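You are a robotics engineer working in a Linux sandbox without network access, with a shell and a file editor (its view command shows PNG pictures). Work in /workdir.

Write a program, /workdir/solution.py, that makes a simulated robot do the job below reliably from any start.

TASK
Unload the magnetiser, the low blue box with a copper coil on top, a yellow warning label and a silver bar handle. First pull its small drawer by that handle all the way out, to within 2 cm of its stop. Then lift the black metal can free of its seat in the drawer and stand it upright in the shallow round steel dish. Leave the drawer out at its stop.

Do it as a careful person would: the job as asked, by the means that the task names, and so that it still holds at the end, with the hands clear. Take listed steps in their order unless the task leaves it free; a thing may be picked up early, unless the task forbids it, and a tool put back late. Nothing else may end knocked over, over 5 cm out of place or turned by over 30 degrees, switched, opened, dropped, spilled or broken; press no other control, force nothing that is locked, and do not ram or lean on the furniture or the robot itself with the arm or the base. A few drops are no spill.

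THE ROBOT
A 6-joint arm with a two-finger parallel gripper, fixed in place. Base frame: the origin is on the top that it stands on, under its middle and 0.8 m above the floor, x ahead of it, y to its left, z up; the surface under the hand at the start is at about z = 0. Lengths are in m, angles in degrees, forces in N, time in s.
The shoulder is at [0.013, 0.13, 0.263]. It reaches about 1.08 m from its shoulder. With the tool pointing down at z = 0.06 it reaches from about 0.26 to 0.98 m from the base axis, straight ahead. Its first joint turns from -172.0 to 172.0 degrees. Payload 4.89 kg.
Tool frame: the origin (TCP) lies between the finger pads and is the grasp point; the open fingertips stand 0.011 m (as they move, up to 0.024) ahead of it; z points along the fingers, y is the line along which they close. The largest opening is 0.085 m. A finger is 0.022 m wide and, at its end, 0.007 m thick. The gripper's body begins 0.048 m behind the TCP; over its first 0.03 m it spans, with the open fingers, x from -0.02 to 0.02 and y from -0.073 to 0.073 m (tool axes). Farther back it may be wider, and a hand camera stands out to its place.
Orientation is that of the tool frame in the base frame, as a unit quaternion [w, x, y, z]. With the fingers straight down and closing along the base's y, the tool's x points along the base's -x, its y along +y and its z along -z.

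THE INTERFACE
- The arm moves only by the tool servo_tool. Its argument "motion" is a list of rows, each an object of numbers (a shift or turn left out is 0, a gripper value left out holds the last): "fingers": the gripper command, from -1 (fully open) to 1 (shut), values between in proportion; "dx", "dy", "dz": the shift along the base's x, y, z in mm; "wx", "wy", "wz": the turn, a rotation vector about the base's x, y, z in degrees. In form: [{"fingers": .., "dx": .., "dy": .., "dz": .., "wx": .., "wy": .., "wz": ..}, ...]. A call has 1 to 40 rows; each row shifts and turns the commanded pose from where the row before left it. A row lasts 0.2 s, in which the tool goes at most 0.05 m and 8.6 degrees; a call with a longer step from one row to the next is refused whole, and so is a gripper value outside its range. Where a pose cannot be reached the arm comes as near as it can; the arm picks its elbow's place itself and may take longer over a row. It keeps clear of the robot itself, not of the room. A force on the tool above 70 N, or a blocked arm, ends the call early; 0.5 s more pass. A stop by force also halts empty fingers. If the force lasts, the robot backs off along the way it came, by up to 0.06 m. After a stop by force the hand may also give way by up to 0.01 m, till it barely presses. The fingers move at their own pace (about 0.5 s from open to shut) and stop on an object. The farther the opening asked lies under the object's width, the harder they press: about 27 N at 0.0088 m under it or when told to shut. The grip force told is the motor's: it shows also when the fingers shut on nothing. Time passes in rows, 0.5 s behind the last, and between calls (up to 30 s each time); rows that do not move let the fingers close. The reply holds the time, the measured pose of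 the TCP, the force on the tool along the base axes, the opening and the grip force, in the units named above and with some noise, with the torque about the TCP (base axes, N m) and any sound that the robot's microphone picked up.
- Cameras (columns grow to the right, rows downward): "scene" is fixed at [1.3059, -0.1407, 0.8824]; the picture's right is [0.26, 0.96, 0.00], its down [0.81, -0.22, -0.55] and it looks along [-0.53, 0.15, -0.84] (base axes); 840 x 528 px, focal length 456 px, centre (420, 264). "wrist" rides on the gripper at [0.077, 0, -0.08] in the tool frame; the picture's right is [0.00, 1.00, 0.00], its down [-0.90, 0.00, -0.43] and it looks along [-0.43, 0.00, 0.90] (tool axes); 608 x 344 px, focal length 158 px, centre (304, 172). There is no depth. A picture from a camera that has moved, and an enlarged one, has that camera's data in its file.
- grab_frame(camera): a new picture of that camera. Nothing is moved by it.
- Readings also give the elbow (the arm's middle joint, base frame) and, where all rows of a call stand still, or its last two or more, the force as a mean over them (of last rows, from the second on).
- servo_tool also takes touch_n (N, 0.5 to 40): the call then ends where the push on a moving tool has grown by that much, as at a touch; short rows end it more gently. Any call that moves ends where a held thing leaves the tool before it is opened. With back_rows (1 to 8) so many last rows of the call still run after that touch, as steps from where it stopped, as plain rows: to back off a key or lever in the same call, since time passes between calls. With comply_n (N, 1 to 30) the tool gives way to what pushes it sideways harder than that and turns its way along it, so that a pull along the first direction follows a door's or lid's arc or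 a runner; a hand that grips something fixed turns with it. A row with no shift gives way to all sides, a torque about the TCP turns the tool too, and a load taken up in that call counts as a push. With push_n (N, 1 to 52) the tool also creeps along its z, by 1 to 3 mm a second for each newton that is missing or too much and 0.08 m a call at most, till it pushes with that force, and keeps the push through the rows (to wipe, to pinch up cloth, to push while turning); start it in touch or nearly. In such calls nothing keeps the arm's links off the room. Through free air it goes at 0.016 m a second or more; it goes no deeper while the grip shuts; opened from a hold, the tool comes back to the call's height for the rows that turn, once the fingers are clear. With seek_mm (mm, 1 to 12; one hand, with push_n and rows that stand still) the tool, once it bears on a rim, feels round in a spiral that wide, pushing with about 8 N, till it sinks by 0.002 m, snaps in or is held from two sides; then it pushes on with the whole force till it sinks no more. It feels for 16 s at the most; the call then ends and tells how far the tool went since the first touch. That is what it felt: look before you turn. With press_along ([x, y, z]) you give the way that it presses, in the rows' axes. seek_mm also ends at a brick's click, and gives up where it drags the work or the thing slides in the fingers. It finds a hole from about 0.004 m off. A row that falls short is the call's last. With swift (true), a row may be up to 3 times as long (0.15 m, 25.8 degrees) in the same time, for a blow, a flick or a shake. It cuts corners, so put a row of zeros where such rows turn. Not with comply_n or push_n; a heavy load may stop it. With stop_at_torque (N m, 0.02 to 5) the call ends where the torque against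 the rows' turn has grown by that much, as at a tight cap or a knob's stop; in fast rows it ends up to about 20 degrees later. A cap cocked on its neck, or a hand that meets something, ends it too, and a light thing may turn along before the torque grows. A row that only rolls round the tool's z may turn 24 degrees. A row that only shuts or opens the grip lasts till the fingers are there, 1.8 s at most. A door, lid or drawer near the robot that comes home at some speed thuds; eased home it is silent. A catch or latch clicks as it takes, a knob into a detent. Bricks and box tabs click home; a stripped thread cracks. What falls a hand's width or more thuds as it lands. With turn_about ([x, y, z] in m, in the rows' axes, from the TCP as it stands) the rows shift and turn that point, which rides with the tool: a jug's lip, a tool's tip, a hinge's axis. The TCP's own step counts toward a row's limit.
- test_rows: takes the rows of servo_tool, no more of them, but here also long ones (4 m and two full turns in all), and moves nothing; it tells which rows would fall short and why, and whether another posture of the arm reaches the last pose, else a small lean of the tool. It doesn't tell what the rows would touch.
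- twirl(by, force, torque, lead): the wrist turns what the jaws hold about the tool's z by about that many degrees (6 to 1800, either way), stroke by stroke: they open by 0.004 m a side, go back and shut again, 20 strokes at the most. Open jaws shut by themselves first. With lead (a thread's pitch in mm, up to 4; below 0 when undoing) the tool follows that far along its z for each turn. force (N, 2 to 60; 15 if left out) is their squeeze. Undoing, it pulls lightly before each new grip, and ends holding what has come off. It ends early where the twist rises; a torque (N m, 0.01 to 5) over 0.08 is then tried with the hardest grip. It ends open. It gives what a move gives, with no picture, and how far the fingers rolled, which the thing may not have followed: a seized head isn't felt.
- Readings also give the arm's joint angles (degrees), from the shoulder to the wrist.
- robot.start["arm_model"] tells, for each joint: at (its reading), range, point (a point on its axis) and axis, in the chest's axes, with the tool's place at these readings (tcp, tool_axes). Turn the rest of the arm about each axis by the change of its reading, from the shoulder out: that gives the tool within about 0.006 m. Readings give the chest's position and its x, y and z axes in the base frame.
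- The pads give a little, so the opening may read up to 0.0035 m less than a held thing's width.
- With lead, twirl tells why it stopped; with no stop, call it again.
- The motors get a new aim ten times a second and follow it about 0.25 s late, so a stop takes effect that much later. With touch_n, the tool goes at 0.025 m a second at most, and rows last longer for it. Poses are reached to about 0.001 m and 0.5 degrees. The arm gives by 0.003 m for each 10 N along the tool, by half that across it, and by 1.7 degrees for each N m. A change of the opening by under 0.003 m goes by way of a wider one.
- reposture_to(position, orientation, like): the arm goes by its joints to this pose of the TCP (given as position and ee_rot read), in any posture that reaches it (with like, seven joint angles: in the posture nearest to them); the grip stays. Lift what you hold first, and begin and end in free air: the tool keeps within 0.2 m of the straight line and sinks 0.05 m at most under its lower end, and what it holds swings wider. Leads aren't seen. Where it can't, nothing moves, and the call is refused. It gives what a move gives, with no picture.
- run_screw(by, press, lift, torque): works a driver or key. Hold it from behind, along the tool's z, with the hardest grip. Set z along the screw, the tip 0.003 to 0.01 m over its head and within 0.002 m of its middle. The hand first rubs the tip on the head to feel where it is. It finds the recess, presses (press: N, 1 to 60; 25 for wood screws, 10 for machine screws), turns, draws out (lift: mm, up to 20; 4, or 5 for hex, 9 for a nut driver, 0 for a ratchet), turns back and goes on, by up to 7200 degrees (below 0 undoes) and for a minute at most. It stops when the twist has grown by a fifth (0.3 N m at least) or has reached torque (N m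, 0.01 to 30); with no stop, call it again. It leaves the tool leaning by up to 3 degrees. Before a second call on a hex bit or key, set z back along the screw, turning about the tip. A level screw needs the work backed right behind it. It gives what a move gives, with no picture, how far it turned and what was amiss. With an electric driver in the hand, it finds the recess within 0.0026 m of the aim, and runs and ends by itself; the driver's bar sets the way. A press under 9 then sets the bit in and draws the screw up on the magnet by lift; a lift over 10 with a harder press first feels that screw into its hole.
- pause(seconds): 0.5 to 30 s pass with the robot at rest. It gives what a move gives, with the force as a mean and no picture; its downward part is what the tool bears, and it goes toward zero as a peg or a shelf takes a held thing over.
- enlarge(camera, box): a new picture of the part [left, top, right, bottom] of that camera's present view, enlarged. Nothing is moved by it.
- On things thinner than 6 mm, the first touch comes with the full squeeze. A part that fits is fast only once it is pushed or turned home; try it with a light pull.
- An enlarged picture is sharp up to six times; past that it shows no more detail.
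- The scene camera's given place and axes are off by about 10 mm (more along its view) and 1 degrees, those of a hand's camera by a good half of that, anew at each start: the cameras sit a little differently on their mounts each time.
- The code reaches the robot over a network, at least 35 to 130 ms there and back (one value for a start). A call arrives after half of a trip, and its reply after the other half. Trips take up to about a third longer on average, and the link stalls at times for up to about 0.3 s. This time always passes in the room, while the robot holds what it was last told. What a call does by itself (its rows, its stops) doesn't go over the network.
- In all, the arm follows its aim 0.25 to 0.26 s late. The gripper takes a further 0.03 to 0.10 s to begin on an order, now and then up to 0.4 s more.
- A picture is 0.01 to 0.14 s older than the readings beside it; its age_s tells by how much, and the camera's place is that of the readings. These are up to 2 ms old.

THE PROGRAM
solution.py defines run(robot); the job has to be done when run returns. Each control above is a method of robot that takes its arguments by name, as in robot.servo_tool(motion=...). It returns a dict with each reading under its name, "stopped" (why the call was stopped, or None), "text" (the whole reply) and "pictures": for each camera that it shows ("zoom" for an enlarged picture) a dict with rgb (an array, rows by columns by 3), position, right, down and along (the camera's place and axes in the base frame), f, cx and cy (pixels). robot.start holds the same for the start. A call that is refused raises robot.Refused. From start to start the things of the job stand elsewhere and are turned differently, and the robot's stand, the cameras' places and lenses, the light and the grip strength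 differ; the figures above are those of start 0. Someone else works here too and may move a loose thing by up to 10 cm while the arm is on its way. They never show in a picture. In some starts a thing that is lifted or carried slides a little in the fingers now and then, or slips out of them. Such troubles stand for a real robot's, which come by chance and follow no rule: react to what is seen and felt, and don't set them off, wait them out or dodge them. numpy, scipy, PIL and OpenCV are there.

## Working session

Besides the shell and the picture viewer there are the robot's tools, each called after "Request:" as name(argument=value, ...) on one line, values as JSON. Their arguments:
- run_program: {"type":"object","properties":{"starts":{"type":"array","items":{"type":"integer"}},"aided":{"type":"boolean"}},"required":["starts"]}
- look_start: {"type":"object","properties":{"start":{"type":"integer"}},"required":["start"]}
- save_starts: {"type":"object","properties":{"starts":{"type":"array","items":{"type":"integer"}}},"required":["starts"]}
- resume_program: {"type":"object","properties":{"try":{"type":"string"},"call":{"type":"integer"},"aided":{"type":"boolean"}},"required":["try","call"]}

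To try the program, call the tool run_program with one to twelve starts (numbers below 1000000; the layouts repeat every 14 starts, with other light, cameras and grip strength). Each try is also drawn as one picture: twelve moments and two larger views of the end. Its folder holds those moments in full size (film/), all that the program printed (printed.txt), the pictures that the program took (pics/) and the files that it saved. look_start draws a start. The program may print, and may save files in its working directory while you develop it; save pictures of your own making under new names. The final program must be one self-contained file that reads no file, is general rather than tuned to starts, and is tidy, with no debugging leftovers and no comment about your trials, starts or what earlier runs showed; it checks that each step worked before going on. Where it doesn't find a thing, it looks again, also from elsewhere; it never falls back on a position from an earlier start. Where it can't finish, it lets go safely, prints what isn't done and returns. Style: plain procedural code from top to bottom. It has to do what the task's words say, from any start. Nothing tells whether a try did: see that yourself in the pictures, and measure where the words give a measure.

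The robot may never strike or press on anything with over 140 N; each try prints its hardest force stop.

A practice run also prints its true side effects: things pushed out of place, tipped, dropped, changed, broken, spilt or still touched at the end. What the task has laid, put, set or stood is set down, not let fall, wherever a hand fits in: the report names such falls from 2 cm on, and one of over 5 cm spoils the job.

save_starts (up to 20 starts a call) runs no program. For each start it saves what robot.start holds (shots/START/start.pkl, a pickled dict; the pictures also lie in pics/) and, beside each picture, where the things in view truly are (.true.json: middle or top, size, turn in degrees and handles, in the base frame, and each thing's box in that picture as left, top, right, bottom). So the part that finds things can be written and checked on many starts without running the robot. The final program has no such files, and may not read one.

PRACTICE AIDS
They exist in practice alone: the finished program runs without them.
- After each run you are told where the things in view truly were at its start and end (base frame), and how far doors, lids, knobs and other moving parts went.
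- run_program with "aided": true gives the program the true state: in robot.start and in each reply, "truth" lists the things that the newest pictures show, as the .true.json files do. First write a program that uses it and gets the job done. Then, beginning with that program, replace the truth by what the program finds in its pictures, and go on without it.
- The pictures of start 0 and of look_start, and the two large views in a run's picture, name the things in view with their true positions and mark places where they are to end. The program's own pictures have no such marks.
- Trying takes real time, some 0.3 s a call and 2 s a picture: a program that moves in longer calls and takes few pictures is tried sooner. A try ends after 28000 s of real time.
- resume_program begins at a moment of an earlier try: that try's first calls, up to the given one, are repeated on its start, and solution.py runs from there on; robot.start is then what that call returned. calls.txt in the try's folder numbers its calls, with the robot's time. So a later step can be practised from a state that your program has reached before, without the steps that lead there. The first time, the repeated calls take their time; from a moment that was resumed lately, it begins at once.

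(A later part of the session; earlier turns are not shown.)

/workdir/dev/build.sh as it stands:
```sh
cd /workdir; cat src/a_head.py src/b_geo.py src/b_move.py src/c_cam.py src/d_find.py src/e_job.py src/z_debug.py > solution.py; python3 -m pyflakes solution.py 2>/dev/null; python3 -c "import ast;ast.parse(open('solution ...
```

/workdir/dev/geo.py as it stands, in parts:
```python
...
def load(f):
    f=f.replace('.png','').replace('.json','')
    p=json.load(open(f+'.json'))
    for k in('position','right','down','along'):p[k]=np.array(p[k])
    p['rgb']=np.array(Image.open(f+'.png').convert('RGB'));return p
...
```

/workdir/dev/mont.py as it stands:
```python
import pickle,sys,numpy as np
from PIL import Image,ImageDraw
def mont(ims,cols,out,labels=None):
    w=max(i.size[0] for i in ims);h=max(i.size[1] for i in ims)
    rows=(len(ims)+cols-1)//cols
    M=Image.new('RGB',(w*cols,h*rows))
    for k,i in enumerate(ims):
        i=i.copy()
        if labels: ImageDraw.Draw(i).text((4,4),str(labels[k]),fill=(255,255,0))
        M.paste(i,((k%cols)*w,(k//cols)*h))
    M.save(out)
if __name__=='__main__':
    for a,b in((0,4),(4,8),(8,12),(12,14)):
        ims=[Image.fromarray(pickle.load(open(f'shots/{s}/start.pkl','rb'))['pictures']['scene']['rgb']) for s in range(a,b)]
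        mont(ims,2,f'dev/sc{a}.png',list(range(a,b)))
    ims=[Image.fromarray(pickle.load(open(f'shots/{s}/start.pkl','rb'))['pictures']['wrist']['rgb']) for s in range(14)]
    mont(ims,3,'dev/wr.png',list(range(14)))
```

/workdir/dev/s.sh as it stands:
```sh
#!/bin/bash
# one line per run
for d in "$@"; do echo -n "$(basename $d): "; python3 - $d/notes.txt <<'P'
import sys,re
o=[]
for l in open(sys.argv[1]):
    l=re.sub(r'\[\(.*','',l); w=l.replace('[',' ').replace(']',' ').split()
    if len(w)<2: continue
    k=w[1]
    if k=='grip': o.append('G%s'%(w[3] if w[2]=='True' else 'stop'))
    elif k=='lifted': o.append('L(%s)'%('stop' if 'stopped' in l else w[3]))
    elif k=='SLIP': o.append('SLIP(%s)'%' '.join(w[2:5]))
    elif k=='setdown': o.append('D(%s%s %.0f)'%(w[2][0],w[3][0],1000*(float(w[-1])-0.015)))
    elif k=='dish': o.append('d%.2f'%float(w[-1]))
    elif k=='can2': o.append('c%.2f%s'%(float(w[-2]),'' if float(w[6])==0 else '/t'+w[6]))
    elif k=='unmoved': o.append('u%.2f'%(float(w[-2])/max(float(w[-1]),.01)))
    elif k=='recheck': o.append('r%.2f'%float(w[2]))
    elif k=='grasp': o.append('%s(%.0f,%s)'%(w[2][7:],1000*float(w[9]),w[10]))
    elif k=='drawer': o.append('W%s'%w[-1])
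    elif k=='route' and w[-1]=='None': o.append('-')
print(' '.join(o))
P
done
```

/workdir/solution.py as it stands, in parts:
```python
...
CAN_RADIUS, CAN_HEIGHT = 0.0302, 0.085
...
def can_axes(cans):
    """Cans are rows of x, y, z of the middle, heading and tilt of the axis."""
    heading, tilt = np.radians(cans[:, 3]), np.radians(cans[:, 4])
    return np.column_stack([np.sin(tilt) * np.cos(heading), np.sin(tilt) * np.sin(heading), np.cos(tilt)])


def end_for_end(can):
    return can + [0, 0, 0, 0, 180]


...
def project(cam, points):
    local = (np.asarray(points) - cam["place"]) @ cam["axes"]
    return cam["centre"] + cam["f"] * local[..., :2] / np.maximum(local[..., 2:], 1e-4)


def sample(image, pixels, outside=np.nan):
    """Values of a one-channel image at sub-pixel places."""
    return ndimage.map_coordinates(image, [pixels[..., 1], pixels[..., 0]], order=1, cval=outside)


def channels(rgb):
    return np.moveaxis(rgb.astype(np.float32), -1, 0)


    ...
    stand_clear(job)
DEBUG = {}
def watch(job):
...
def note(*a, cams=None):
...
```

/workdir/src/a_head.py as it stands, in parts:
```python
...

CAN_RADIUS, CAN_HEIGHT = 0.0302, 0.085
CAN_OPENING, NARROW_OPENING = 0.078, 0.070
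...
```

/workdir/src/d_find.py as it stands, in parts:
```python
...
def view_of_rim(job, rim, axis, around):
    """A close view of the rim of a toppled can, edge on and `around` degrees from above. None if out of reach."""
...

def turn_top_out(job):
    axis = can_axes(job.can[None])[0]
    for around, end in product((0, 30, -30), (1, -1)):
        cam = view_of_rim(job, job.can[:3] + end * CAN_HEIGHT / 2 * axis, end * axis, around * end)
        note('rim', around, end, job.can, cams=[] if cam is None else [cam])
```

Request:
run_program(starts=[124,125,126,127,128,129,130,131], aided=true)

```text
start 124: the program ran to its end; ended at 144 s after 69 calls; force stops 0; side effects: magnet can tipped; magnet can was dropped, not set down; magnet can was let fall 12 cm into its place; picture: runs/018_start124/film.png
truly, at the start (base frame, m): magnetiser drawer middle [0.66, 0.21, 0.048], slid to -0.0 (shut 0.0, open 0.17); steel parts dish middle [0.816, -0.057, 0.021], turned -52.0 degrees; balancing machine start button middle [0.297, 0.182, 0.074], slid to -0.0 (shut 0.0, open 0.006); balancing machine power switch middle [0.223, 0.174, 0.074], turned to -0.0 degrees (shut 0.0, open 90.0)
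truly, at the end (base frame, m): magnetiser drawer middle [0.66, 0.04, 0.048], slid to 0.1698 (shut 0.0, open 0.17); magnet can middle [0.823, -0.046, 0.044], turned 4.0 degrees; steel parts dish middle [0.821, -0.057, 0.021], turned -45.0 degrees; magnetiser power switch middle [0.856, 0.164, 0.152], turned to -0.0 degrees (shut 0.0, open 90.0); magnetiser voltage dial middle [0.93, 0.164, 0.152], turned to -0.0 degrees (shut 0.0, open 180.0); magnetiser pulse button middle [0.893, 0.172, 0.074], slid to -0.0 (shut 0.0, open 0.006)
truly, parts that move: magnetiser drawer slides from 0 (shut) to 170 (open) mm: -0 at the start, -0 to 170 on the way, 169.8 at the end; balancing machine start button slides from 0 (shut) to 6 (open) mm: -0 at the start, -0 to -0 on the way, -0 at the end; balancing machine power switch turns from 0 (shut) to 90 (open) degrees: -0 at the start, -0 to -0 on the way, -0 at the end; magnetiser power switch turns from 0 (shut) to 90 (open) degrees: -0 at the start, -0 to -0 on the way, -0 at the end; magnetiser charge button slides from 0 (shut) to 6 (open) mm: -0 at the start, -0 to -0 on the way, -0 at the end; magnetiser voltage dial turns from 0 (shut) to 180 (open) degrees: -0 at the start, -0 to -0 on the way, -0 at the end; magnetiser pulse button slides from 0 (shut) to 6 (open) mm: -0 at the start, -0 to -0 on the way, -0 at the end; magnetiser dump button slides from 0 (shut) to 6 (open) mm: -0 at the start, -0 to -0 on the way, -0 at the end
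Not done: dev.

start 125: the program ran to its end; ended at 188 s after 85 calls; force stops 0; side effects: none; picture: runs/018_start125/film.png
truly, at the start (base frame, m): magnetiser drawer middle [0.66, 0.21, 0.048], slid to 0.0 (shut 0.0, open 0.17); steel parts dish middle [0.919, -0.036, 0.021], turned -51.0 degrees; magnetiser power switch middle [0.856, 0.164, 0.152], turned to -0.0 degrees (shut 0.0, open 90.0); balancing machine start button middle [0.297, 0.182, 0.074], slid to -0.0 (shut 0.0, open 0.006); magnetiser pulse button middle [0.893, 0.172, 0.074], slid to -0.0 (shut 0.0, open 0.006); magnetiser voltage dial middle [0.93, 0.164, 0.152], turned to -0.0 degrees (shut 0.0, open 180.0); balancing machine power switch middle [0.223, 0.174, 0.074], turned to -0.0 degrees (shut 0.0, open 90.0); armature middle [0.2, -0.03, 0.02], turned 7.0 degrees
truly, at the end (base frame, m): magnetiser drawer middle [0.66, 0.04, 0.048], slid to 0.17 (shut 0.0, open 0.17); magnet can middle [0.918, -0.037, 0.057], turned 94.0 degrees; steel parts dish middle [0.919, -0.036, 0.021], turned -51.0 degrees; magnetiser power switch middle [0.856, 0.164, 0.152], turned to -0.0 degrees (shut 0.0, open 90.0); magnetiser voltage dial middle [0.93, 0.164, 0.152], turned to -0.0 degrees (shut 0.0, open 180.0); magnetiser pulse button middle [0.893, 0.172, 0.074], slid to -0.0 (shut 0.0, open 0.006); magnetiser charge button middle [1.004, 0.172, 0.152], slid to -0.0 (shut 0.0, open 0.006)
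truly, parts that move: magnetiser drawer slides from 0 (shut) to 170 (open) mm: 0 at the start, 0 to 170 on the way, 170 at the end; magnetiser power switch turns from 0 (shut) to 90 (open) degrees: -0 at the start, -0 to -0 on the way, -0 at the end; balancing machine start button slides from 0 (shut) to 6 (open) mm: -0 at the start, -0 to -0 on the way, -0 at the end; magnetiser pulse button slides from 0 (shut) to 6 (open) mm: -0 at the start, -0 to -0 on the way, -0 at the end; magnetiser voltage dial turns from 0 (shut) to 180 (open) degrees: -0 at the start, -0 to -0 on the way, -0 at the end; balancing machine power switch turns from 0 (shut) to 90 (open) degrees: -0 at the start, -0 to -0 on the way, -0 at the end; magnetiser charge button slides from 0 (shut) to 6 (open) mm: -0 at the start, -0 to -0 on the way, -0 at the end; magnetiser dump button slides from 0 (shut) to 6 (open) mm: -0 at the start, -0 to -0 on the way, -0 at the end
Done: the drawer is out at its stop and the can stands in the dish.

start 126: the program ran to its end; ended at 235 s after 97 calls; force stops 0; side effects: none; picture: runs/018_start126/film.png
truly, at the start (base frame, m): magnetiser drawer middle [0.66, 0.21, 0.048], slid to 0.0 (shut 0.0, open 0.17); steel parts dish middle [1.099, 0.027, 0.021], turned 121.0 degrees; balancing machine start button middle [0.297, 0.183, 0.074], slid to -0.0 (shut 0.0, open 0.006); balancing machine power switch middle [0.223, 0.175, 0.074], turned to -0.0 degrees (shut 0.0, open 90.0); armature middle [0.2, -0.03, 0.02], turned 7.0 degrees; magnetiser power switch middle [0.856, 0.165, 0.152], turned to -0.0 degrees (shut 0.0, open 90.0)
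truly, at the end (base frame, m): magnetiser drawer middle [0.66, 0.04, 0.048], slid to 0.1695 (shut 0.0, open 0.17); magnet can middle [1.097, 0.028, 0.057], turned 47.0 degrees; steel parts dish middle [1.099, 0.027, 0.021], turned 121.0 degrees; magnetiser power switch middle [0.856, 0.165, 0.152], turned to -0.0 degrees (shut 0.0, open 90.0); magnetiser voltage dial middle [0.93, 0.165, 0.152], turned to -0.0 degrees (shut 0.0, open 180.0); magnetiser pulse button middle [0.893, 0.173, 0.074], slid to -0.0 (shut 0.0, open 0.006); magnetiser charge button middle [1.004, 0.173, 0.152], slid to -0.0 (shut 0.0, open 0.006)
truly, parts that move: magnetiser drawer slides from 0 (shut) to 170 (open) mm: 0 at the start, 0 to 170 on the way, 169.5 at the end; balancing machine start button slides from 0 (shut) to 6 (open) mm: -0 at the start, -0 to -0 on the way, -0 at the end; balancing machine power switch turns from 0 (shut) to 90 (open) degrees: -0 at the start, -0 to -0 on the way, -0 at the end; magnetiser power switch turns from 0 (shut) to 90 (open) degrees: -0 at the start, -0 to -0 on the way, -0 at the end; magnetiser voltage dial turns from 0 (shut) to 180 (open) degrees: -0 at the start, -0 to -0 on the way, -0 at the end; magnetiser pulse button slides from 0 (shut) to 6 (open) mm: -0 at the start, -0 to -0 on the way, -0 at the end; magnetiser charge button slides from 0 (shut) to 6 (open) mm: -0 at the start, -0 to -0 on the way, -0 at the end; magnetiser dump button slides from 0 (shut) to 6 (open) mm: -0 at the start, -0 to -0 on the way, -0 at the end
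Done: the drawer is out at its stop and the can stands in the dish.

start 127: the program ran to its end; ended at 226 s after 97 calls; force stops 0; side effects: none; picture: runs/018_start127/film.png
truly, at the start (base frame, m): magnetiser drawer middle [0.66, 0.21, 0.048], slid to 0.0 (shut 0.0, open 0.17); steel parts dish middle [1.003, 0.047, 0.021], turned -20.0 degrees; balancing machine start button middle [0.297, 0.183, 0.074], slid to -0.0 (shut 0.0, open 0.006); magnetiser power switch middle [0.856, 0.165, 0.152], turned to -0.0 degrees (shut 0.0, open 90.0); balancing machine power switch middle [0.223, 0.175, 0.074], turned to -0.0 degrees (shut 0.0, open 90.0); armature middle [0.2, -0.03, 0.02], turned 7.0 degrees; magnetiser pulse button middle [0.893, 0.173, 0.074], slid to -0.0 (shut 0.0, open 0.006); magnetiser voltage dial middle [0.93, 0.165, 0.152], turned to -0.0 degrees (shut 0.0, open 180.0)
truly, at the end (base frame, m): magnetiser drawer middle [0.66, 0.04, 0.048], slid to 0.17 (shut 0.0, open 0.17); magnet can middle [1.002, 0.046, 0.057], turned 14.0 degrees; steel parts dish middle [1.003, 0.047, 0.021], turned -20.0 degrees; magnetiser power switch middle [0.856, 0.165, 0.152], turned to -0.0 degrees (shut 0.0, open 90.0); magnetiser voltage dial middle [0.93, 0.165, 0.152], turned to -0.0 degrees (shut 0.0, open 180.0); magnetiser pulse button middle [0.893, 0.173, 0.074], slid to -0.0 (shut 0.0, open 0.006); magnetiser charge button middle [1.004, 0.173, 0.152], slid to -0.0 (shut 0.0, open 0.006)
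truly, parts that move: magnetiser drawer slides from 0 (shut) to 170 (open) mm: 0 at the start, 0 to 170 on the way, 170 at the end; balancing machine start button slides from 0 (shut) to 6 (open) mm: -0 at the start, -0 to -0 on the way, -0 at the end; magnetiser power switch turns from 0 (shut) to 90 (open) degrees: -0 at the start, -0 to -0 on the way, -0 at the end; balancing machine power switch turns from 0 (shut) to 90 (open) degrees: -0 at the start, -0 to -0 on the way, -0 at the end; magnetiser pulse button slides from 0 (shut) to 6 (open) mm: -0 at the start, -0 to -0 on the way, -0 at the end; magnetiser voltage dial turns from 0 (shut) to 180 (open) degrees: -0 at the start, -0 to -0 on the way, -0 at the end; magnetiser charge button slides from 0 (shut) to 6 (open) mm: -0 at the start, -0 to -0 on the way, -0 at the end; magnetiser dump button slides from 0 (shut) to 6 (open) mm: -0 at the start, -0 to -0 on the way, -0 at the end
Done: the drawer is out at its stop and the can stands in the dish.

start 128: the program ran to its end; ended at 144 s after 65 calls; force stops 0; side effects: magnet can tipped; magnet can was dropped, not set down; magnet can was let fall 14 cm into its place; picture: runs/018_start128/film.png
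truly, at the start (base frame, m): magnetiser drawer middle [0.66, 0.21, 0.048], slid to 0.0 (shut 0.0, open 0.17); steel parts dish middle [0.952, -0.006, 0.021], turned 168.0 degrees; balancing machine start button middle [0.297, 0.183, 0.074], slid to -0.0 (shut 0.0, open 0.006); magnetiser power switch middle [0.856, 0.165, 0.152], turned to -0.0 degrees (shut 0.0, open 90.0); balancing machine power switch middle [0.223, 0.175, 0.074], turned to -0.0 degrees (shut 0.0, open 90.0); magnetiser voltage dial middle [0.93, 0.165, 0.152], turned to -0.0 degrees (shut 0.0, open 180.0); magnetiser pulse button middle [0.893, 0.173, 0.074], slid to -0.0 (shut 0.0, open 0.006)
truly, at the end (base frame, m): magnetiser drawer middle [0.66, 0.04, 0.048], slid to 0.1699 (shut 0.0, open 0.17); magnet can middle [0.819, 0.095, 0.03], turned 90.0 degrees; steel parts dish middle [0.952, -0.006, 0.021], turned 168.0 degrees; magnetiser power switch middle [0.856, 0.165, 0.152], turned to -0.0 degrees (shut 0.0, open 90.0); magnetiser voltage dial middle [0.93, 0.165, 0.152], turned to -0.0 degrees (shut 0.0, open 180.0); magnetiser pulse button middle [0.893, 0.173, 0.074], slid to -0.0 (shut 0.0, open 0.006); magnetiser charge button middle [1.004, 0.173, 0.152], slid to -0.0 (shut 0.0, open 0.006)
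truly, parts that move: magnetiser drawer slides from 0 (shut) to 170 (open) mm: 0 at the start, 0 to 170 on the way, 169.9 at the end; balancing machine start button slides from 0 (shut) to 6 (open) mm: -0 at the start, -0 to -0 on the way, -0 at the end; magnetiser power switch turns from 0 (shut) to 90 (open) degrees: -0 at the start, -0 to -0 on the way, -0 at the end; balancing machine power switch turns from 0 (shut) to 90 (open) degrees: -0 at the start, -0 to -0 on the way, -0 at the end; magnetiser voltage dial turns from 0 (shut) to 180 (open) degrees: -0 at the start, -0 to -0 on the way, -0 at the end; magnetiser pulse button slides from 0 (shut) to 6 (open) mm: -0 at the start, -0 to -0 on the way, -0 at the end; magnetiser charge button slides from 0 (shut) to 6 (open) mm: -0 at the start, -0 to -0 on the way, -0 at the end; magnetiser dump button slides from 0 (shut) to 6 (open) mm: -0 at the start, -0 to -0 on the way, -0 at the end
Not done: dev.

start 129: the program ran to its end; ended at 157 s after 65 calls; force stops 0; side effects: magnet can tipped; magnet can was dropped, not set down; magnet can was let fall 8 cm into its place; picture: runs/018_start129/film.png
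truly, at the start (base frame, m): magnetiser drawer middle [0.66, 0.21, 0.048], slid to 0.0 (shut 0.0, open 0.17); steel parts dish middle [1.024, 0.027, 0.021], turned -97.0 degrees; armature middle [0.2, -0.03, 0.02], turned 7.0 degrees; balancing machine start button middle [0.297, 0.183, 0.074], slid to -0.0 (shut 0.0, open 0.006)
truly, at the end (base frame, m): magnetiser drawer middle [0.66, 0.04, 0.048], slid to 0.1695 (shut 0.0, open 0.17); magnet can middle [1.048, 0.019, 0.057], turned 109.0 degrees; steel parts dish middle [1.024, 0.029, 0.021], turned -99.0 degrees; magnetiser power switch middle [0.856, 0.165, 0.152], turned to -0.0 degrees (shut 0.0, open 90.0); magnetiser voltage dial middle [0.93, 0.165, 0.152], turned to -0.0 degrees (shut 0.0, open 180.0); magnetiser pulse button middle [0.893, 0.173, 0.074], slid to -0.0 (shut 0.0, open 0.006); magnetiser charge button middle [1.004, 0.173, 0.152], slid to -0.0 (shut 0.0, open 0.006)
truly, parts that move: magnetiser drawer slides from 0 (shut) to 170 (open) mm: 0 at the start, 0 to 170 on the way, 169.5 at the end; balancing machine start button slides from 0 (shut) to 6 (open) mm: -0 at the start, -0 to -0 on the way, -0 at the end; magnetiser power switch turns from 0 (shut) to 90 (open) degrees: -0 at the start, -0 to -0 on the way, -0 at the end; magnetiser voltage dial turns from 0 (shut) to 180 (open) degrees: -0 at the start, -0 to -0 on the way, -0 at the end; magnetiser pulse button slides from 0 (shut) to 6 (open) mm: -0 at the start, -0 to -0 on the way, -0 at the end; magnetiser charge button slides from 0 (shut) to 6 (open) mm: -0 at the start, -0 to -0 on the way, -0 at the end; magnetiser dump button slides from 0 (shut) to 6 (open) mm: -0 at the start, -0 to -0 on the way, -0 at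 the end; balancing machine power switch turns from 0 (shut) to 90 (open) degrees: -0 at the start, -0 to -0 on the way, -0 at the end
Not done: dev.

start 130: the program ran to its end; ended at 140 s after 65 calls; force stops 0; side effects: magnet can tipped; magnet can was dropped, not set down; magnet can was let fall 14 cm into its place; picture: runs/018_start130/film.png
truly, at the start (base frame, m): magnetiser drawer middle [0.66, 0.21, 0.048], slid to 0.0 (shut 0.0, open 0.17); steel parts dish middle [0.914, 0.002, 0.021], turned 47.0 degrees; magnetiser power switch middle [0.856, 0.165, 0.152], turned to -0.0 degrees (shut 0.0, open 90.0); balancing machine start button middle [0.297, 0.183, 0.074], slid to -0.0 (shut 0.0, open 0.006); magnetiser voltage dial middle [0.93, 0.165, 0.152], turned to -0.0 degrees (shut 0.0, open 180.0); magnetiser pulse button middle [0.893, 0.173, 0.074], slid to -0.0 (shut 0.0, open 0.006); balancing machine power switch middle [0.223, 0.175, 0.074], turned to -0.0 degrees (shut 0.0, open 90.0)
truly, at the end (base frame, m): magnetiser drawer middle [0.66, 0.04, 0.048], slid to 0.17 (shut 0.0, open 0.17); magnet can middle [0.813, 0.093, 0.03], turned 91.0 degrees; steel parts dish middle [0.917, 0.001, 0.021], turned 45.0 degrees; magnetiser power switch middle [0.856, 0.165, 0.152], turned to -0.0 degrees (shut 0.0, open 90.0); magnetiser voltage dial middle [0.93, 0.165, 0.152], turned to -0.0 degrees (shut 0.0, open 180.0); magnetiser pulse button middle [0.893, 0.173, 0.074], slid to -0.0 (shut 0.0, open 0.006); magnetiser charge button middle [1.004, 0.173, 0.152], slid to -0.0 (shut 0.0, open 0.006)
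truly, parts that move: magnetiser drawer slides from 0 (shut) to 170 (open) mm: 0 at the start, 0 to 170 on the way, 170 at the end; magnetiser power switch turns from 0 (shut) to 90 (open) degrees: -0 at the start, -0 to -0 on the way, -0 at the end; balancing machine start button slides from 0 (shut) to 6 (open) mm: -0 at the start, -0 to -0 on the way, -0 at the end; magnetiser voltage dial turns from 0 (shut) to 180 (open) degrees: -0 at the start, -0 to -0 on the way, -0 at the end; magnetiser pulse button slides from 0 (shut) to 6 (open) mm: -0 at the start, -0 to -0 on the way, -0 at the end; balancing machine power switch turns from 0 (shut) to 90 (open) degrees: -0 at the start, -0 to -0 on the way, -0 at the end; magnetiser charge button slides from 0 (shut) to 6 (open) mm: -0 at the start, -0 to -0 on the way, -0 at the end; magnetiser dump button slides from 0 (shut) to 6 (open) mm: -0 at the start, -0 to -0 on the way, -0 at the end
Not done: dev.

start 131: the program ran to its end; ended at 208 s after 97 calls; force stops 0; side effects: none; picture: runs/018_start131/film.png
truly, at the start (base frame, m): magnetiser drawer middle [0.66, 0.21, 0.048], slid to 0.0 (shut 0.0, open 0.17); steel parts dish middle [1.01, 0.013, 0.021], turned 90.0 degrees
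truly, at the end (base frame, m): magnetiser drawer middle [0.66, 0.04, 0.048], slid to 0.17 (shut 0.0, open 0.17); magnet can middle [1.012, 0.01, 0.057], turned 26.0 degrees; steel parts dish middle [1.01, 0.013, 0.021], turned 90.0 degrees; magnetiser power switch middle [0.856, 0.165, 0.152], turned to -0.0 degrees (shut 0.0, open 90.0); magnetiser voltage dial middle [0.93, 0.165, 0.152], turned to -0.0 degrees (shut 0.0, open 180.0); magnetiser pulse button middle [0.893, 0.173, 0.074], slid to -0.0 (shut 0.0, open 0.006); magnetiser charge button middle [1.004, 0.173, 0.152], slid to -0.0 (shut 0.0, open 0.006)
truly, parts that move: magnetiser drawer slides from 0 (shut) to 170 (open) mm: 0 at the start, 0 to 170 on the way, 170 at the end; magnetiser power switch turns from 0 (shut) to 90 (open) degrees: -0 at the start, -0 to -0 on the way, -0 at the end; magnetiser voltage dial turns from 0 (shut) to 180 (open) degrees: -0 at the start, -0 to -0 on the way, -0 at the end; magnetiser pulse button slides from 0 (shut) to 6 (open) mm: -0 at the start, -0 to -0 on the way, -0 at the end; magnetiser charge button slides from 0 (shut) to 6 (open) mm: -0 at the start, -0 to -0 on the way, -0 at the end; magnetiser dump button slides from 0 (shut) to 6 (open) mm: -0 at the start, -0 to -0 on the way, -0 at the end; balancing machine start button slides from 0 (shut) to 6 (open) mm: -0 at the start, -0 to -0 on the way, -0 at the end; balancing machine power switch turns from 0 (shut) to 90 (open) degrees: -0 at the start, -0 to -0 on the way, -0 at the end
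Done: the drawer is out at its stop and the can stands in the dish.
```

```bash
cd /workdir && bash dev/s.sh runs/018_* | cut -c1-250; grep -h "rim\|can2" runs/018_start12[489]/notes.txt runs/018_start130/notes.txt | cut -c1-150 | awk 'NR%7<3'; cat > dev/t_rimshow.py <<'P'
import pickle,numpy as np,glob,sys
from PIL import Image
sys.path.insert(0,'dev')
from mont import mont
ims=[];names=[]
for d in sys.argv[1:]:
    for f in sorted(glob.glob(d+'/cams_*_rim.pkl'))[:2]:
        k,a,cams=pickle.load(open(f,'rb'))
        if cams: ims.append(Image.fromarray((255*(cams[0]['rgb']/255.)**0.6).astype(np.uint8)))
        else: ims.append(Image.new('RGB',(608,344)))
        names.append(d[-8:]+str(a[1:3]))
mont(ims,2,'dev/a.png',names)
P
python3 dev/t_rimshow.py runs/018_start12[489] runs/018_start130
```

```text
018_start124: W0.1703 d0.86 c0.64 in_dish(17,-5.) r0.69 G0.0597 L(0.0597) SLIP(0.8154 -0.0159 0.1837) d0.90 c0.70/t90.
018_start125: W0.1701 d0.93 c0.75 in_dish(15,-5.) r0.59 G0.0591 L(0.0591) SLIP(0.7884 0.0172 0.186) d0.92 c0.66 in_dish(14,0.) r0.73 G0.0617 L(0.0617) u0.99 D(TT 0) u1.00 d0.94 c0.70 W0.1701
018_start126: W0.1698 d0.97 c0.75 in_dish(7,-50.) r0.98 G0.0616 L(0.0616) SLIP(0.8445 0.0554 0.1842) d0.98 c0.76 in_dish(19,40.) r0.15 d0.98 c0.79 in_dish(20,35.) r0.91 G0.0601 L(0.0601) u0.85 D(TT 1) u0.72 d0.82 - - - - c0.84 W0.1696
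018_start127: W0.1701 d0.68 c0.72 in_dish(21,-15.) r0.94 G0.0598 L(0.0598) SLIP(0.8324 0.0612 0.1841) d0.77 c0.75 in_dish(16,10.) r-0.04 d0.78 c0.56 in_dish(16,-15.) r0.83 G0.0597 L(0.0597) u0.68 D(TT 3) u0.57 d0.66 - c0.80 W0.1698
018_start128: W0.1699 d0.97 c0.79 in_dish(15,-5.) r0.62 G0.0592 L(0.0592) SLIP(0.7424 0.0542 0.1856) d0.97 c0.65/t90.
018_start129: W0.17 d0.86 c0.78 in_dish(18,-15.) r0.98 G0.0588 L(0.0588) SLIP(1.0002 0.032 0.161) d0.79 - c0.82/t69.375 -
018_start130: W0.1703 d0.98 c0.77 in_dish(14,0.) r0.84 G0.0609 L(0.0595) SLIP(0.7468 0.0598 0.1832) d0.97 c0.54/t90.
018_start131: W0.17 d0.89 c0.78 in_dish(15,10.) r0.78 G0.0619 L(0.0619) SLIP(0.9208 0.0336 0.1667) d0.97 c0.70 in_dish(16,10.) r-0.06 d0.97 c0.56 in_dish(14,-15.) r0.93 G0.0614 L(0.0603) u0.98 D(TT 46) u0.98 d0.88 - c0.77 W0.1698
68.0 can2 [0.6579 0.0287 0.0726 0.     0.    ] 0.6415 3 [([0.66, 0.031, 0.073], 0, -38.0)]
119.2 can2 [ 0.8216 -0.0466  0.0443 94.375  90.    ] 0.7004 3 [([0.823, -0.046, 0.044], 90, 4.0)]
134.8 rim -30 1 [ 0.8216 -0.0466  0.0443 94.375  90.    ] [([0.823, -0.046, 0.044], 90, 4.0)]
137.9 rim -30 -1 [ 0.8216 -0.0466  0.0443 94.375  90.    ] [([0.823, -0.046, 0.044], 90, 4.0)]
67.1 can2 [0.6587 0.0752 0.073  0.     0.    ] 0.7902 3 [([0.66, 0.075, 0.073], 0, 90.0)]
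137.2 rim 30 -1 [ 0.8172  0.094   0.0307  0.     90.    ] [([0.819, 0.095, 0.03], 90, 90.0)]
137.2 rim -30 1 [ 0.8172  0.094   0.0307  0.     90.    ] [([0.819, 0.095, 0.03], 90, 90.0)]
137.2 rim -30 -1 [ 0.8172  0.094   0.0307  0.     90.    ] [([0.819, 0.095, 0.03], 90, 90.0)]
147.4 rim 30 1 [  1.0476   0.0192   0.0575 331.875   69.375 ] [([1.048, 0.019, 0.057], 69, 109.0)]
150.8 rim 30 -1 [  1.0476   0.0192   0.0575 331.875   69.375 ] [([1.048, 0.019, 0.057], 69, 109.0)]
150.8 rim -30 1 [  1.0476   0.0192   0.0575 331.875   69.375 ] [([1.048, 0.019, 0.057], 69, 109.0)]
129.0 rim 0 -1 [ 0.811   0.0922  0.0306  0.625  90.    ] [([0.813, 0.093, 0.03], 90, 91.0)]
132.4 rim 30 1 [ 0.811   0.0922  0.0306  0.625  90.    ] [([0.813, 0.093, 0.03], 90, 91.0)]
134.4 rim 30 -1 [ 0.811   0.0922  0.0306  0.625  90.    ] [([0.813, 0.093, 0.03], 90, 91.0)]
```

View /workdir/dev/a.png

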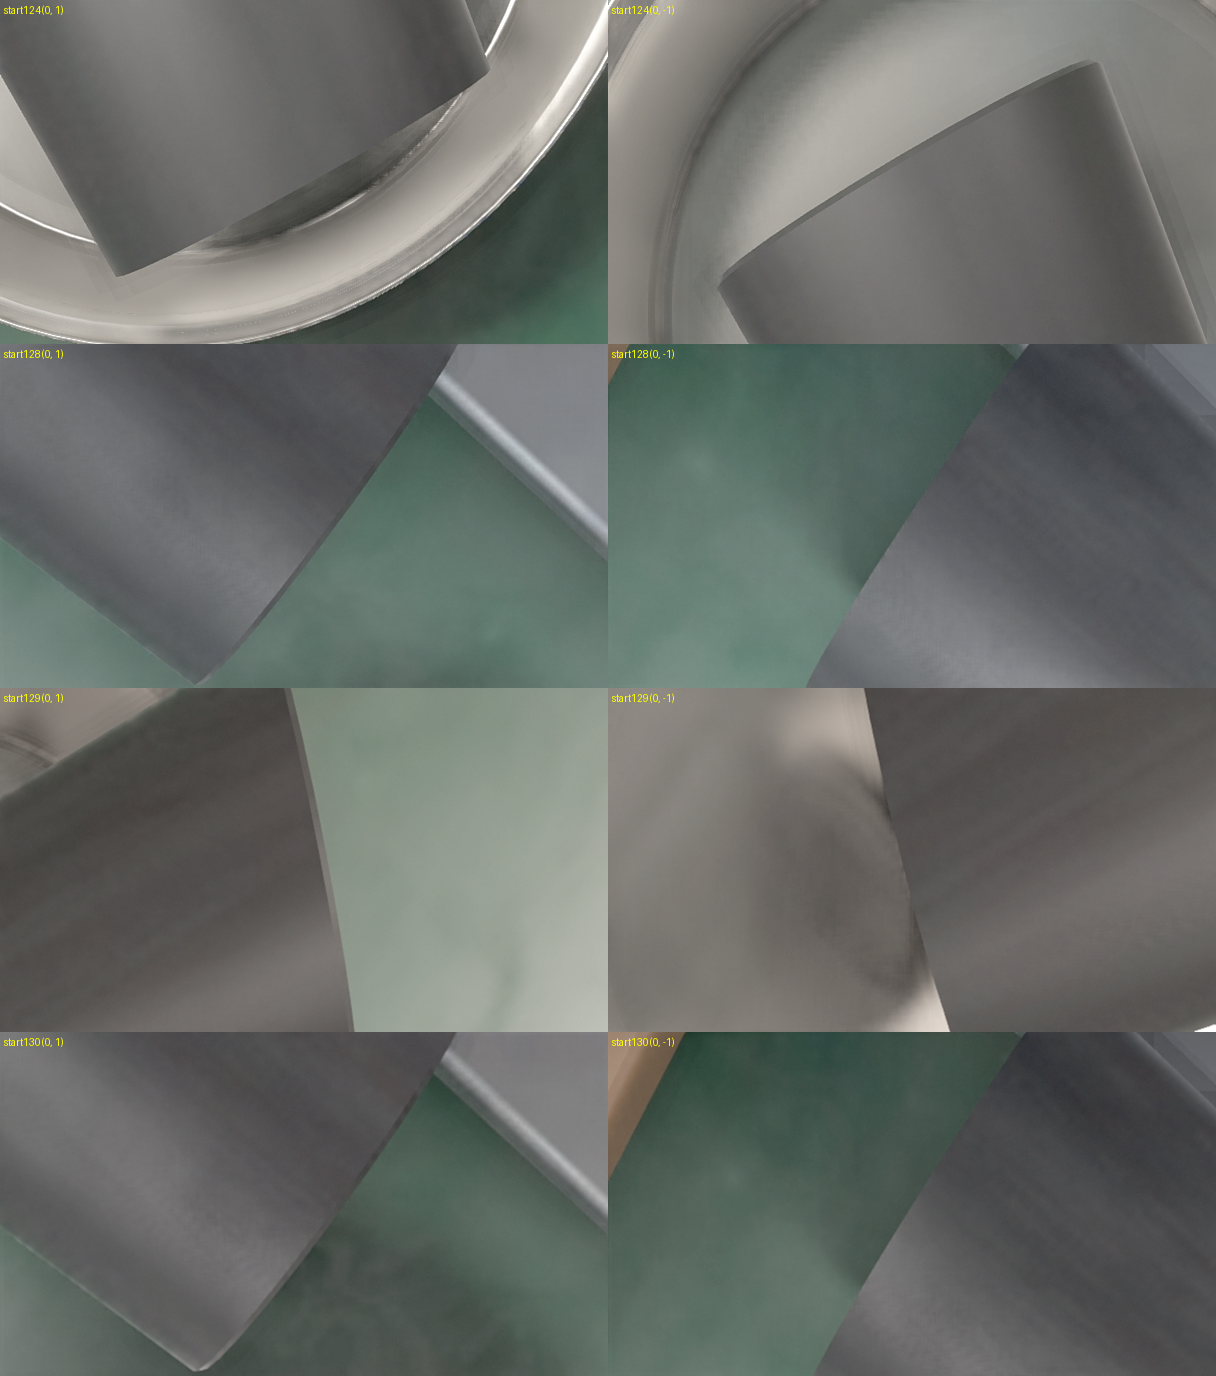

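```bash
cd /workdir && cat > dev/t_rim.py <<'P'
import pickle,numpy as np,glob,sys
from PIL import Image
src=open('solution.py').read()
exec(src[:src.index('DEBUG = {}')])
np.set_printoptions(precision=2,suppress=True,linewidth=220)
def steps_of(cam, rim, axis):
    front = cam["place"] - rim
    front -= (front @ axis) * axis
    angles = np.radians(np.arange(-50, 51, 1.0))
    around = Rot.from_rotvec(np.outer(angles, axis)).apply(CAN_RADIUS * front / np.linalg.norm(front))
    colours = np.log(channels(cam["rgb"]) + 12.0)
    def unrolled(offsets):
        pixels = project(cam, rim + around[:, None] + offsets[..., None] * axis)
        return np.array([sample(colour, pixels) for colour in colours])
    along = np.arange(-0.009, 0.009, 0.0001)
    strip = unrolled(np.tile(along,(len(angles),1)))
    st = np.linalg.norm(ndimage.gaussian_filter(strip, (0, 1, 1), order=(0,0,1)), axis=0)
    best=None
    n=np.arange(len(along))
    for a,b in product(np.arange(-30,31,1.0),np.arange(-30,31,3.0)):
        sh=a*np.sin(angles)+b*(1-np.cos(angles))
        pr=np.nanmean(np.sqrt(ndimage.map_coordinates(st,[np.arange(len(angles))[:,None]+0*n,n+sh[:,None]],order=1,cval=np.nan))[:,30:-30],axis=0)
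        if best is None or np.nanmax(pr)>best[0]: best=(np.nanmax(pr),a,b,np.nanargmax(pr)+30,sh)
    _,a,b,k,sh=best
    offs=along[k]+sh[:,None]*1e-4+np.arange(-30,31)*1e-4
    strip=unrolled(offs)
    st = np.linalg.norm(ndimage.gaussian_filter(strip, (0, 1, 1), order=(0,0,1)), axis=0)
    return strip,np.nanmean(st,axis=0),a,b,along[k]
rows=[]
for d in sys.argv[1:]:
    row=[]
    for f in sorted(glob.glob(d+'/cams_*_rim.pkl')):
        k,a,cams=pickle.load(open(f,'rb'))
        tile=np.zeros((260,200,3),np.uint8)
        if cams:
            can=a[3];axis=can_axes(can[None])[0]*a[2]
            strip,pr,aa,b,s=steps_of(cams[0],can[:3]+axis*CAN_HEIGHT/2,axis)
            im=np.nan_to_num(np.exp(strip)-12).transpose(1,2,0)
            tile[:160,:183]=cv2.resize((255*(np.clip(im,0,255)/255)**.6).astype(np.uint8),(183,160))
            cv2.polylines(tile,[np.c_[np.arange(61)*3+1,259-np.sqrt(np.nan_to_num(pr))*220].astype(np.int32)],False,(255,255,0))
            cv2.putText(tile,'%s %d %d'%(d[-3:],a[1],a[2]),(2,12),0,.4,(255,0,0))
            print(d[-3:],a[1:3],aa,b,round(s*1000,1))
        row.append(tile)
    rows.append(np.hstack(row))
Image.fromarray(np.vstack(rows)).save('dev/a.png')
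P
python3 -W ignore dev/t_rim.py runs/018_start12[489] runs/018_start130 | tr '\n' ';'
```

```text
124 (0, 1) 2.0 -3.0 -0.2;124 (0, -1) 0.0 0.0 -0.2;124 (30, 1) 3.0 0.0 -0.5;124 (30, -1) 0.0 0.0 -0.2;124 (-30, 1) 0.0 0.0 -0.0;124 (-30, -1) 1.0 -3.0 -0.6;128 (0, 1) -1.0 -3.0 0.7;128 (0, -1) 0.0 0.0 -1.1;128 (30, 1) 0.0 0.0 0.3;128 (30, -1) 0.0 -3.0 -0.2;129 (0, 1) -3.0 3.0 0.1;129 (0, -1) -1.0 -6.0 -0.1;129 (30, 1) -1.0 0.0 0.7;129 (30, -1) -1.0 0.0 -0.6;130 (0, 1) -1.0 0.0 1.0;130 (0, -1) 0.0 0.0 -1.4;130 (30, 1) 0.0 0.0 1.3;130 (30, -1) -1.0 0.0 -1.4;
```

View /workdir/dev/a.png

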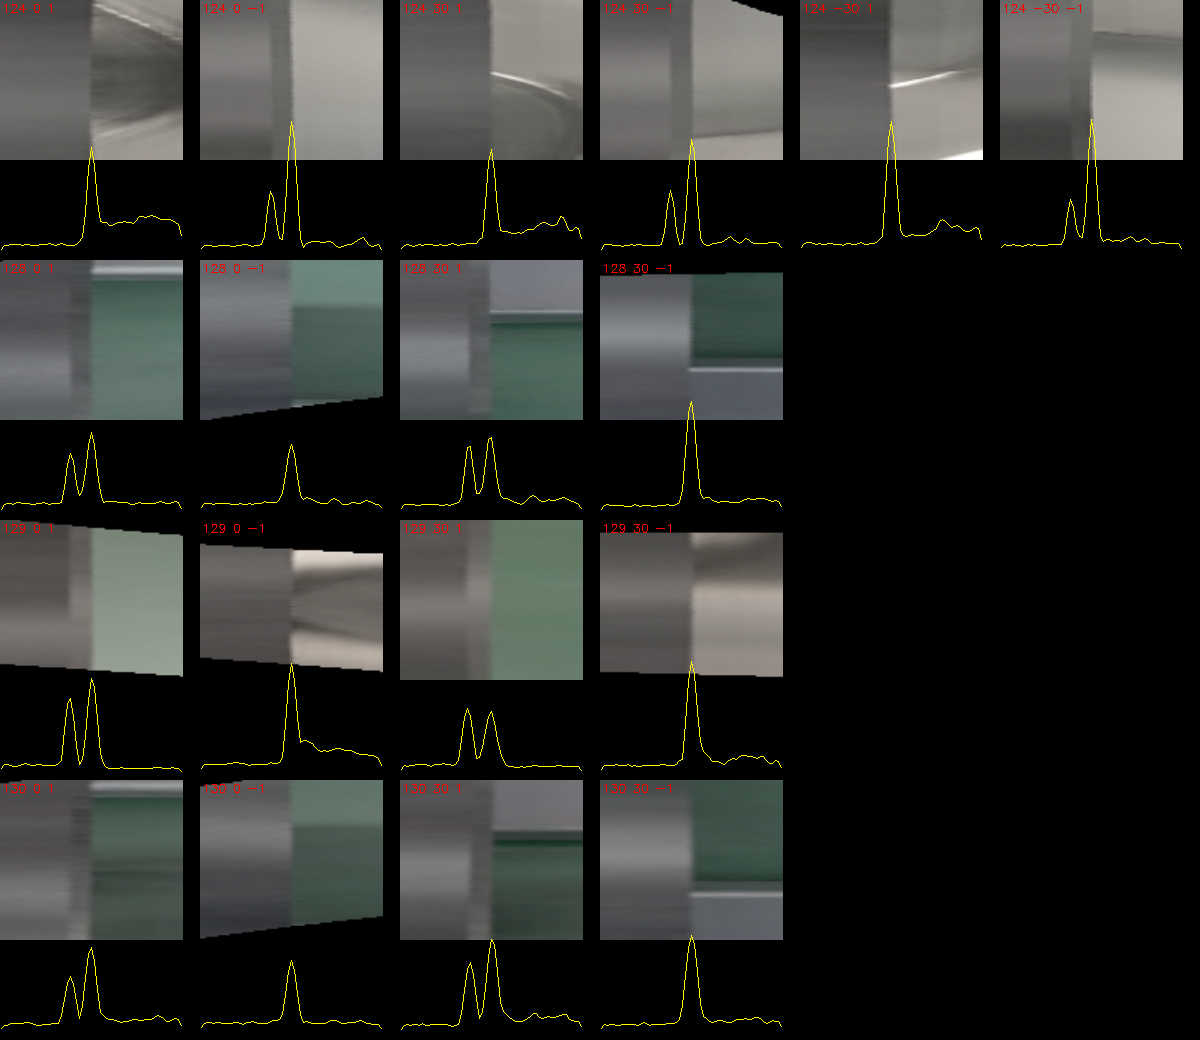

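```bash
cd /workdir && python3 - <<'P'
p='src/d_find.py'; s=open(p).read()
s=s[:s.index('def turn_top_out')]+'''def chamfer_score(cam, rim, axis):
    """How clearly a rim that is seen edge on shows the two edges of a chamfer instead of one."""
    front = np.cross(axis, np.cross(cam["place"] - rim, axis))
    angles = np.radians(np.arange(-44, 45, 2.0))
    ring = rim + Rot.from_rotvec(np.outer(angles, axis)).apply(CAN_RADIUS * front / np.linalg.norm(front))
    skews = np.outer(np.arange(-0.002, 0.002, 0.0001), np.sin(angles))
    offsets = skews[..., None] + np.arange(-0.006, 0.006, CHAMFER / 8)
    pixels = project(cam, ring[:, None] + offsets[..., None] * axis)
    strips = np.array([sample(colour, pixels) for colour in np.log(channels(cam["rgb"]) + 12.0)])
    steps = np.linalg.norm(ndimage.gaussian_filter(strips, (0, 0, 1, 1), order=(0, 0, 0, 1)), axis=0)
    edges = np.sqrt(np.nan_to_num(steps)).mean(axis=1)
    return (np.minimum(edges[:, :-8], edges[:, 8:]) - edges[:, 4:-4]).max()


def find_top(job):
    """Tell the top of a toppled can from its foot: only the top has a chamfered rim."""
    axis = can_axes(job.can[None])[0]
    scores = {1: 0.0, -1: 0.0}
    for around in (0, 30, -30):
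        for end in scores:
            rim = job.can[:3] + end * CAN_HEIGHT / 2 * axis
            cam = view_of_rim(job, rim, end * axis, end * around)
            if cam is not None:
                scores[end] = max(scores[end], chamfer_score(cam, rim, end * axis))
            note('rim', around, end, job.can, scores[end], cams=[] if cam is None else [cam])
        if abs(scores[1] - scores[-1]) > 0.03:
            break
    if scores[-1] > scores[1]:
        job.can = end_for_end(job.can)


'''
open(p,'w').write(s)
p='src/a_head.py'; s=open(p).read()
s=s.replace('CAN_RADIUS, CAN_HEIGHT = 0.0302, 0.085','CAN_RADIUS, CAN_HEIGHT, CHAMFER = 0.0302, 0.085, 0.0007')
open(p,'w').write(s)
P
bash dev/build.sh; cat > dev/t_rim2.py <<'P'
import pickle,numpy as np,glob,sys
src=open('solution.py').read()
exec(src[:src.index('DEBUG = {}')])
np.set_printoptions(precision=3,suppress=True,linewidth=220)
rng=np.random.default_rng(0)
for d in sys.argv[1:]:
    for f in sorted(glob.glob(d+'/cams_*_rim.pkl')):
        k,a,cams=pickle.load(open(f,'rb'))
        if not cams: continue
        can=a[3];axis=can_axes(can[None])[0]*a[2];o=[]
        for bl,n in ((0,0),(1,0),(1.5,0),(0,4),(1,4)):
            rgb=cams[0]['rgb'].astype(np.float32)
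            if bl: rgb=cv2.GaussianBlur(rgb,(0,0),bl)
            rgb=np.clip(rgb+n*rng.normal(size=rgb.shape),0,255)
            o.append(chamfer_score(dict(cams[0],rgb=rgb),can[:3]+axis*CAN_HEIGHT/2,axis))
        print(d[-3:],'%3d %2d'%a[1:3],np.array(o))
P
python3 -W ignore dev/t_rim2.py runs/018_start12[489] runs/018_start130
```

```text
124   0  1 [0.042 0.035 0.043 0.04  0.041]
124   0 -1 [0.204 0.146 0.08  0.156 0.105]
124  30  1 [0.041 0.038 0.037 0.04  0.033]
124  30 -1 [0.222 0.198 0.158 0.178 0.131]
124 -30  1 [0.037 0.034 0.03  0.038 0.038]
124 -30 -1 [0.175 0.145 0.101 0.12  0.095]
128   0  1 [0.182 0.115 0.069 0.147 0.098]
128   0 -1 [0.02  0.018 0.013 0.024 0.024]
128  30  1 [0.188 0.154 0.093 0.179 0.136]
128  30 -1 [0.02  0.017 0.009 0.028 0.033]
129   0  1 [0.227 0.153 0.078 0.183 0.141]
129   0 -1 [0.04  0.032 0.026 0.026 0.032]
129  30  1 [0.189 0.123 0.066 0.166 0.112]
129  30 -1 [0.02  0.015 0.012 0.029 0.023]
130   0  1 [0.178 0.101 0.042 0.142 0.102]
130   0 -1 [0.024 0.018 0.016 0.032 0.031]
130  30  1 [0.217 0.17  0.099 0.173 0.143]
130  30 -1 [0.02  0.012 0.01  0.038 0.029]
```

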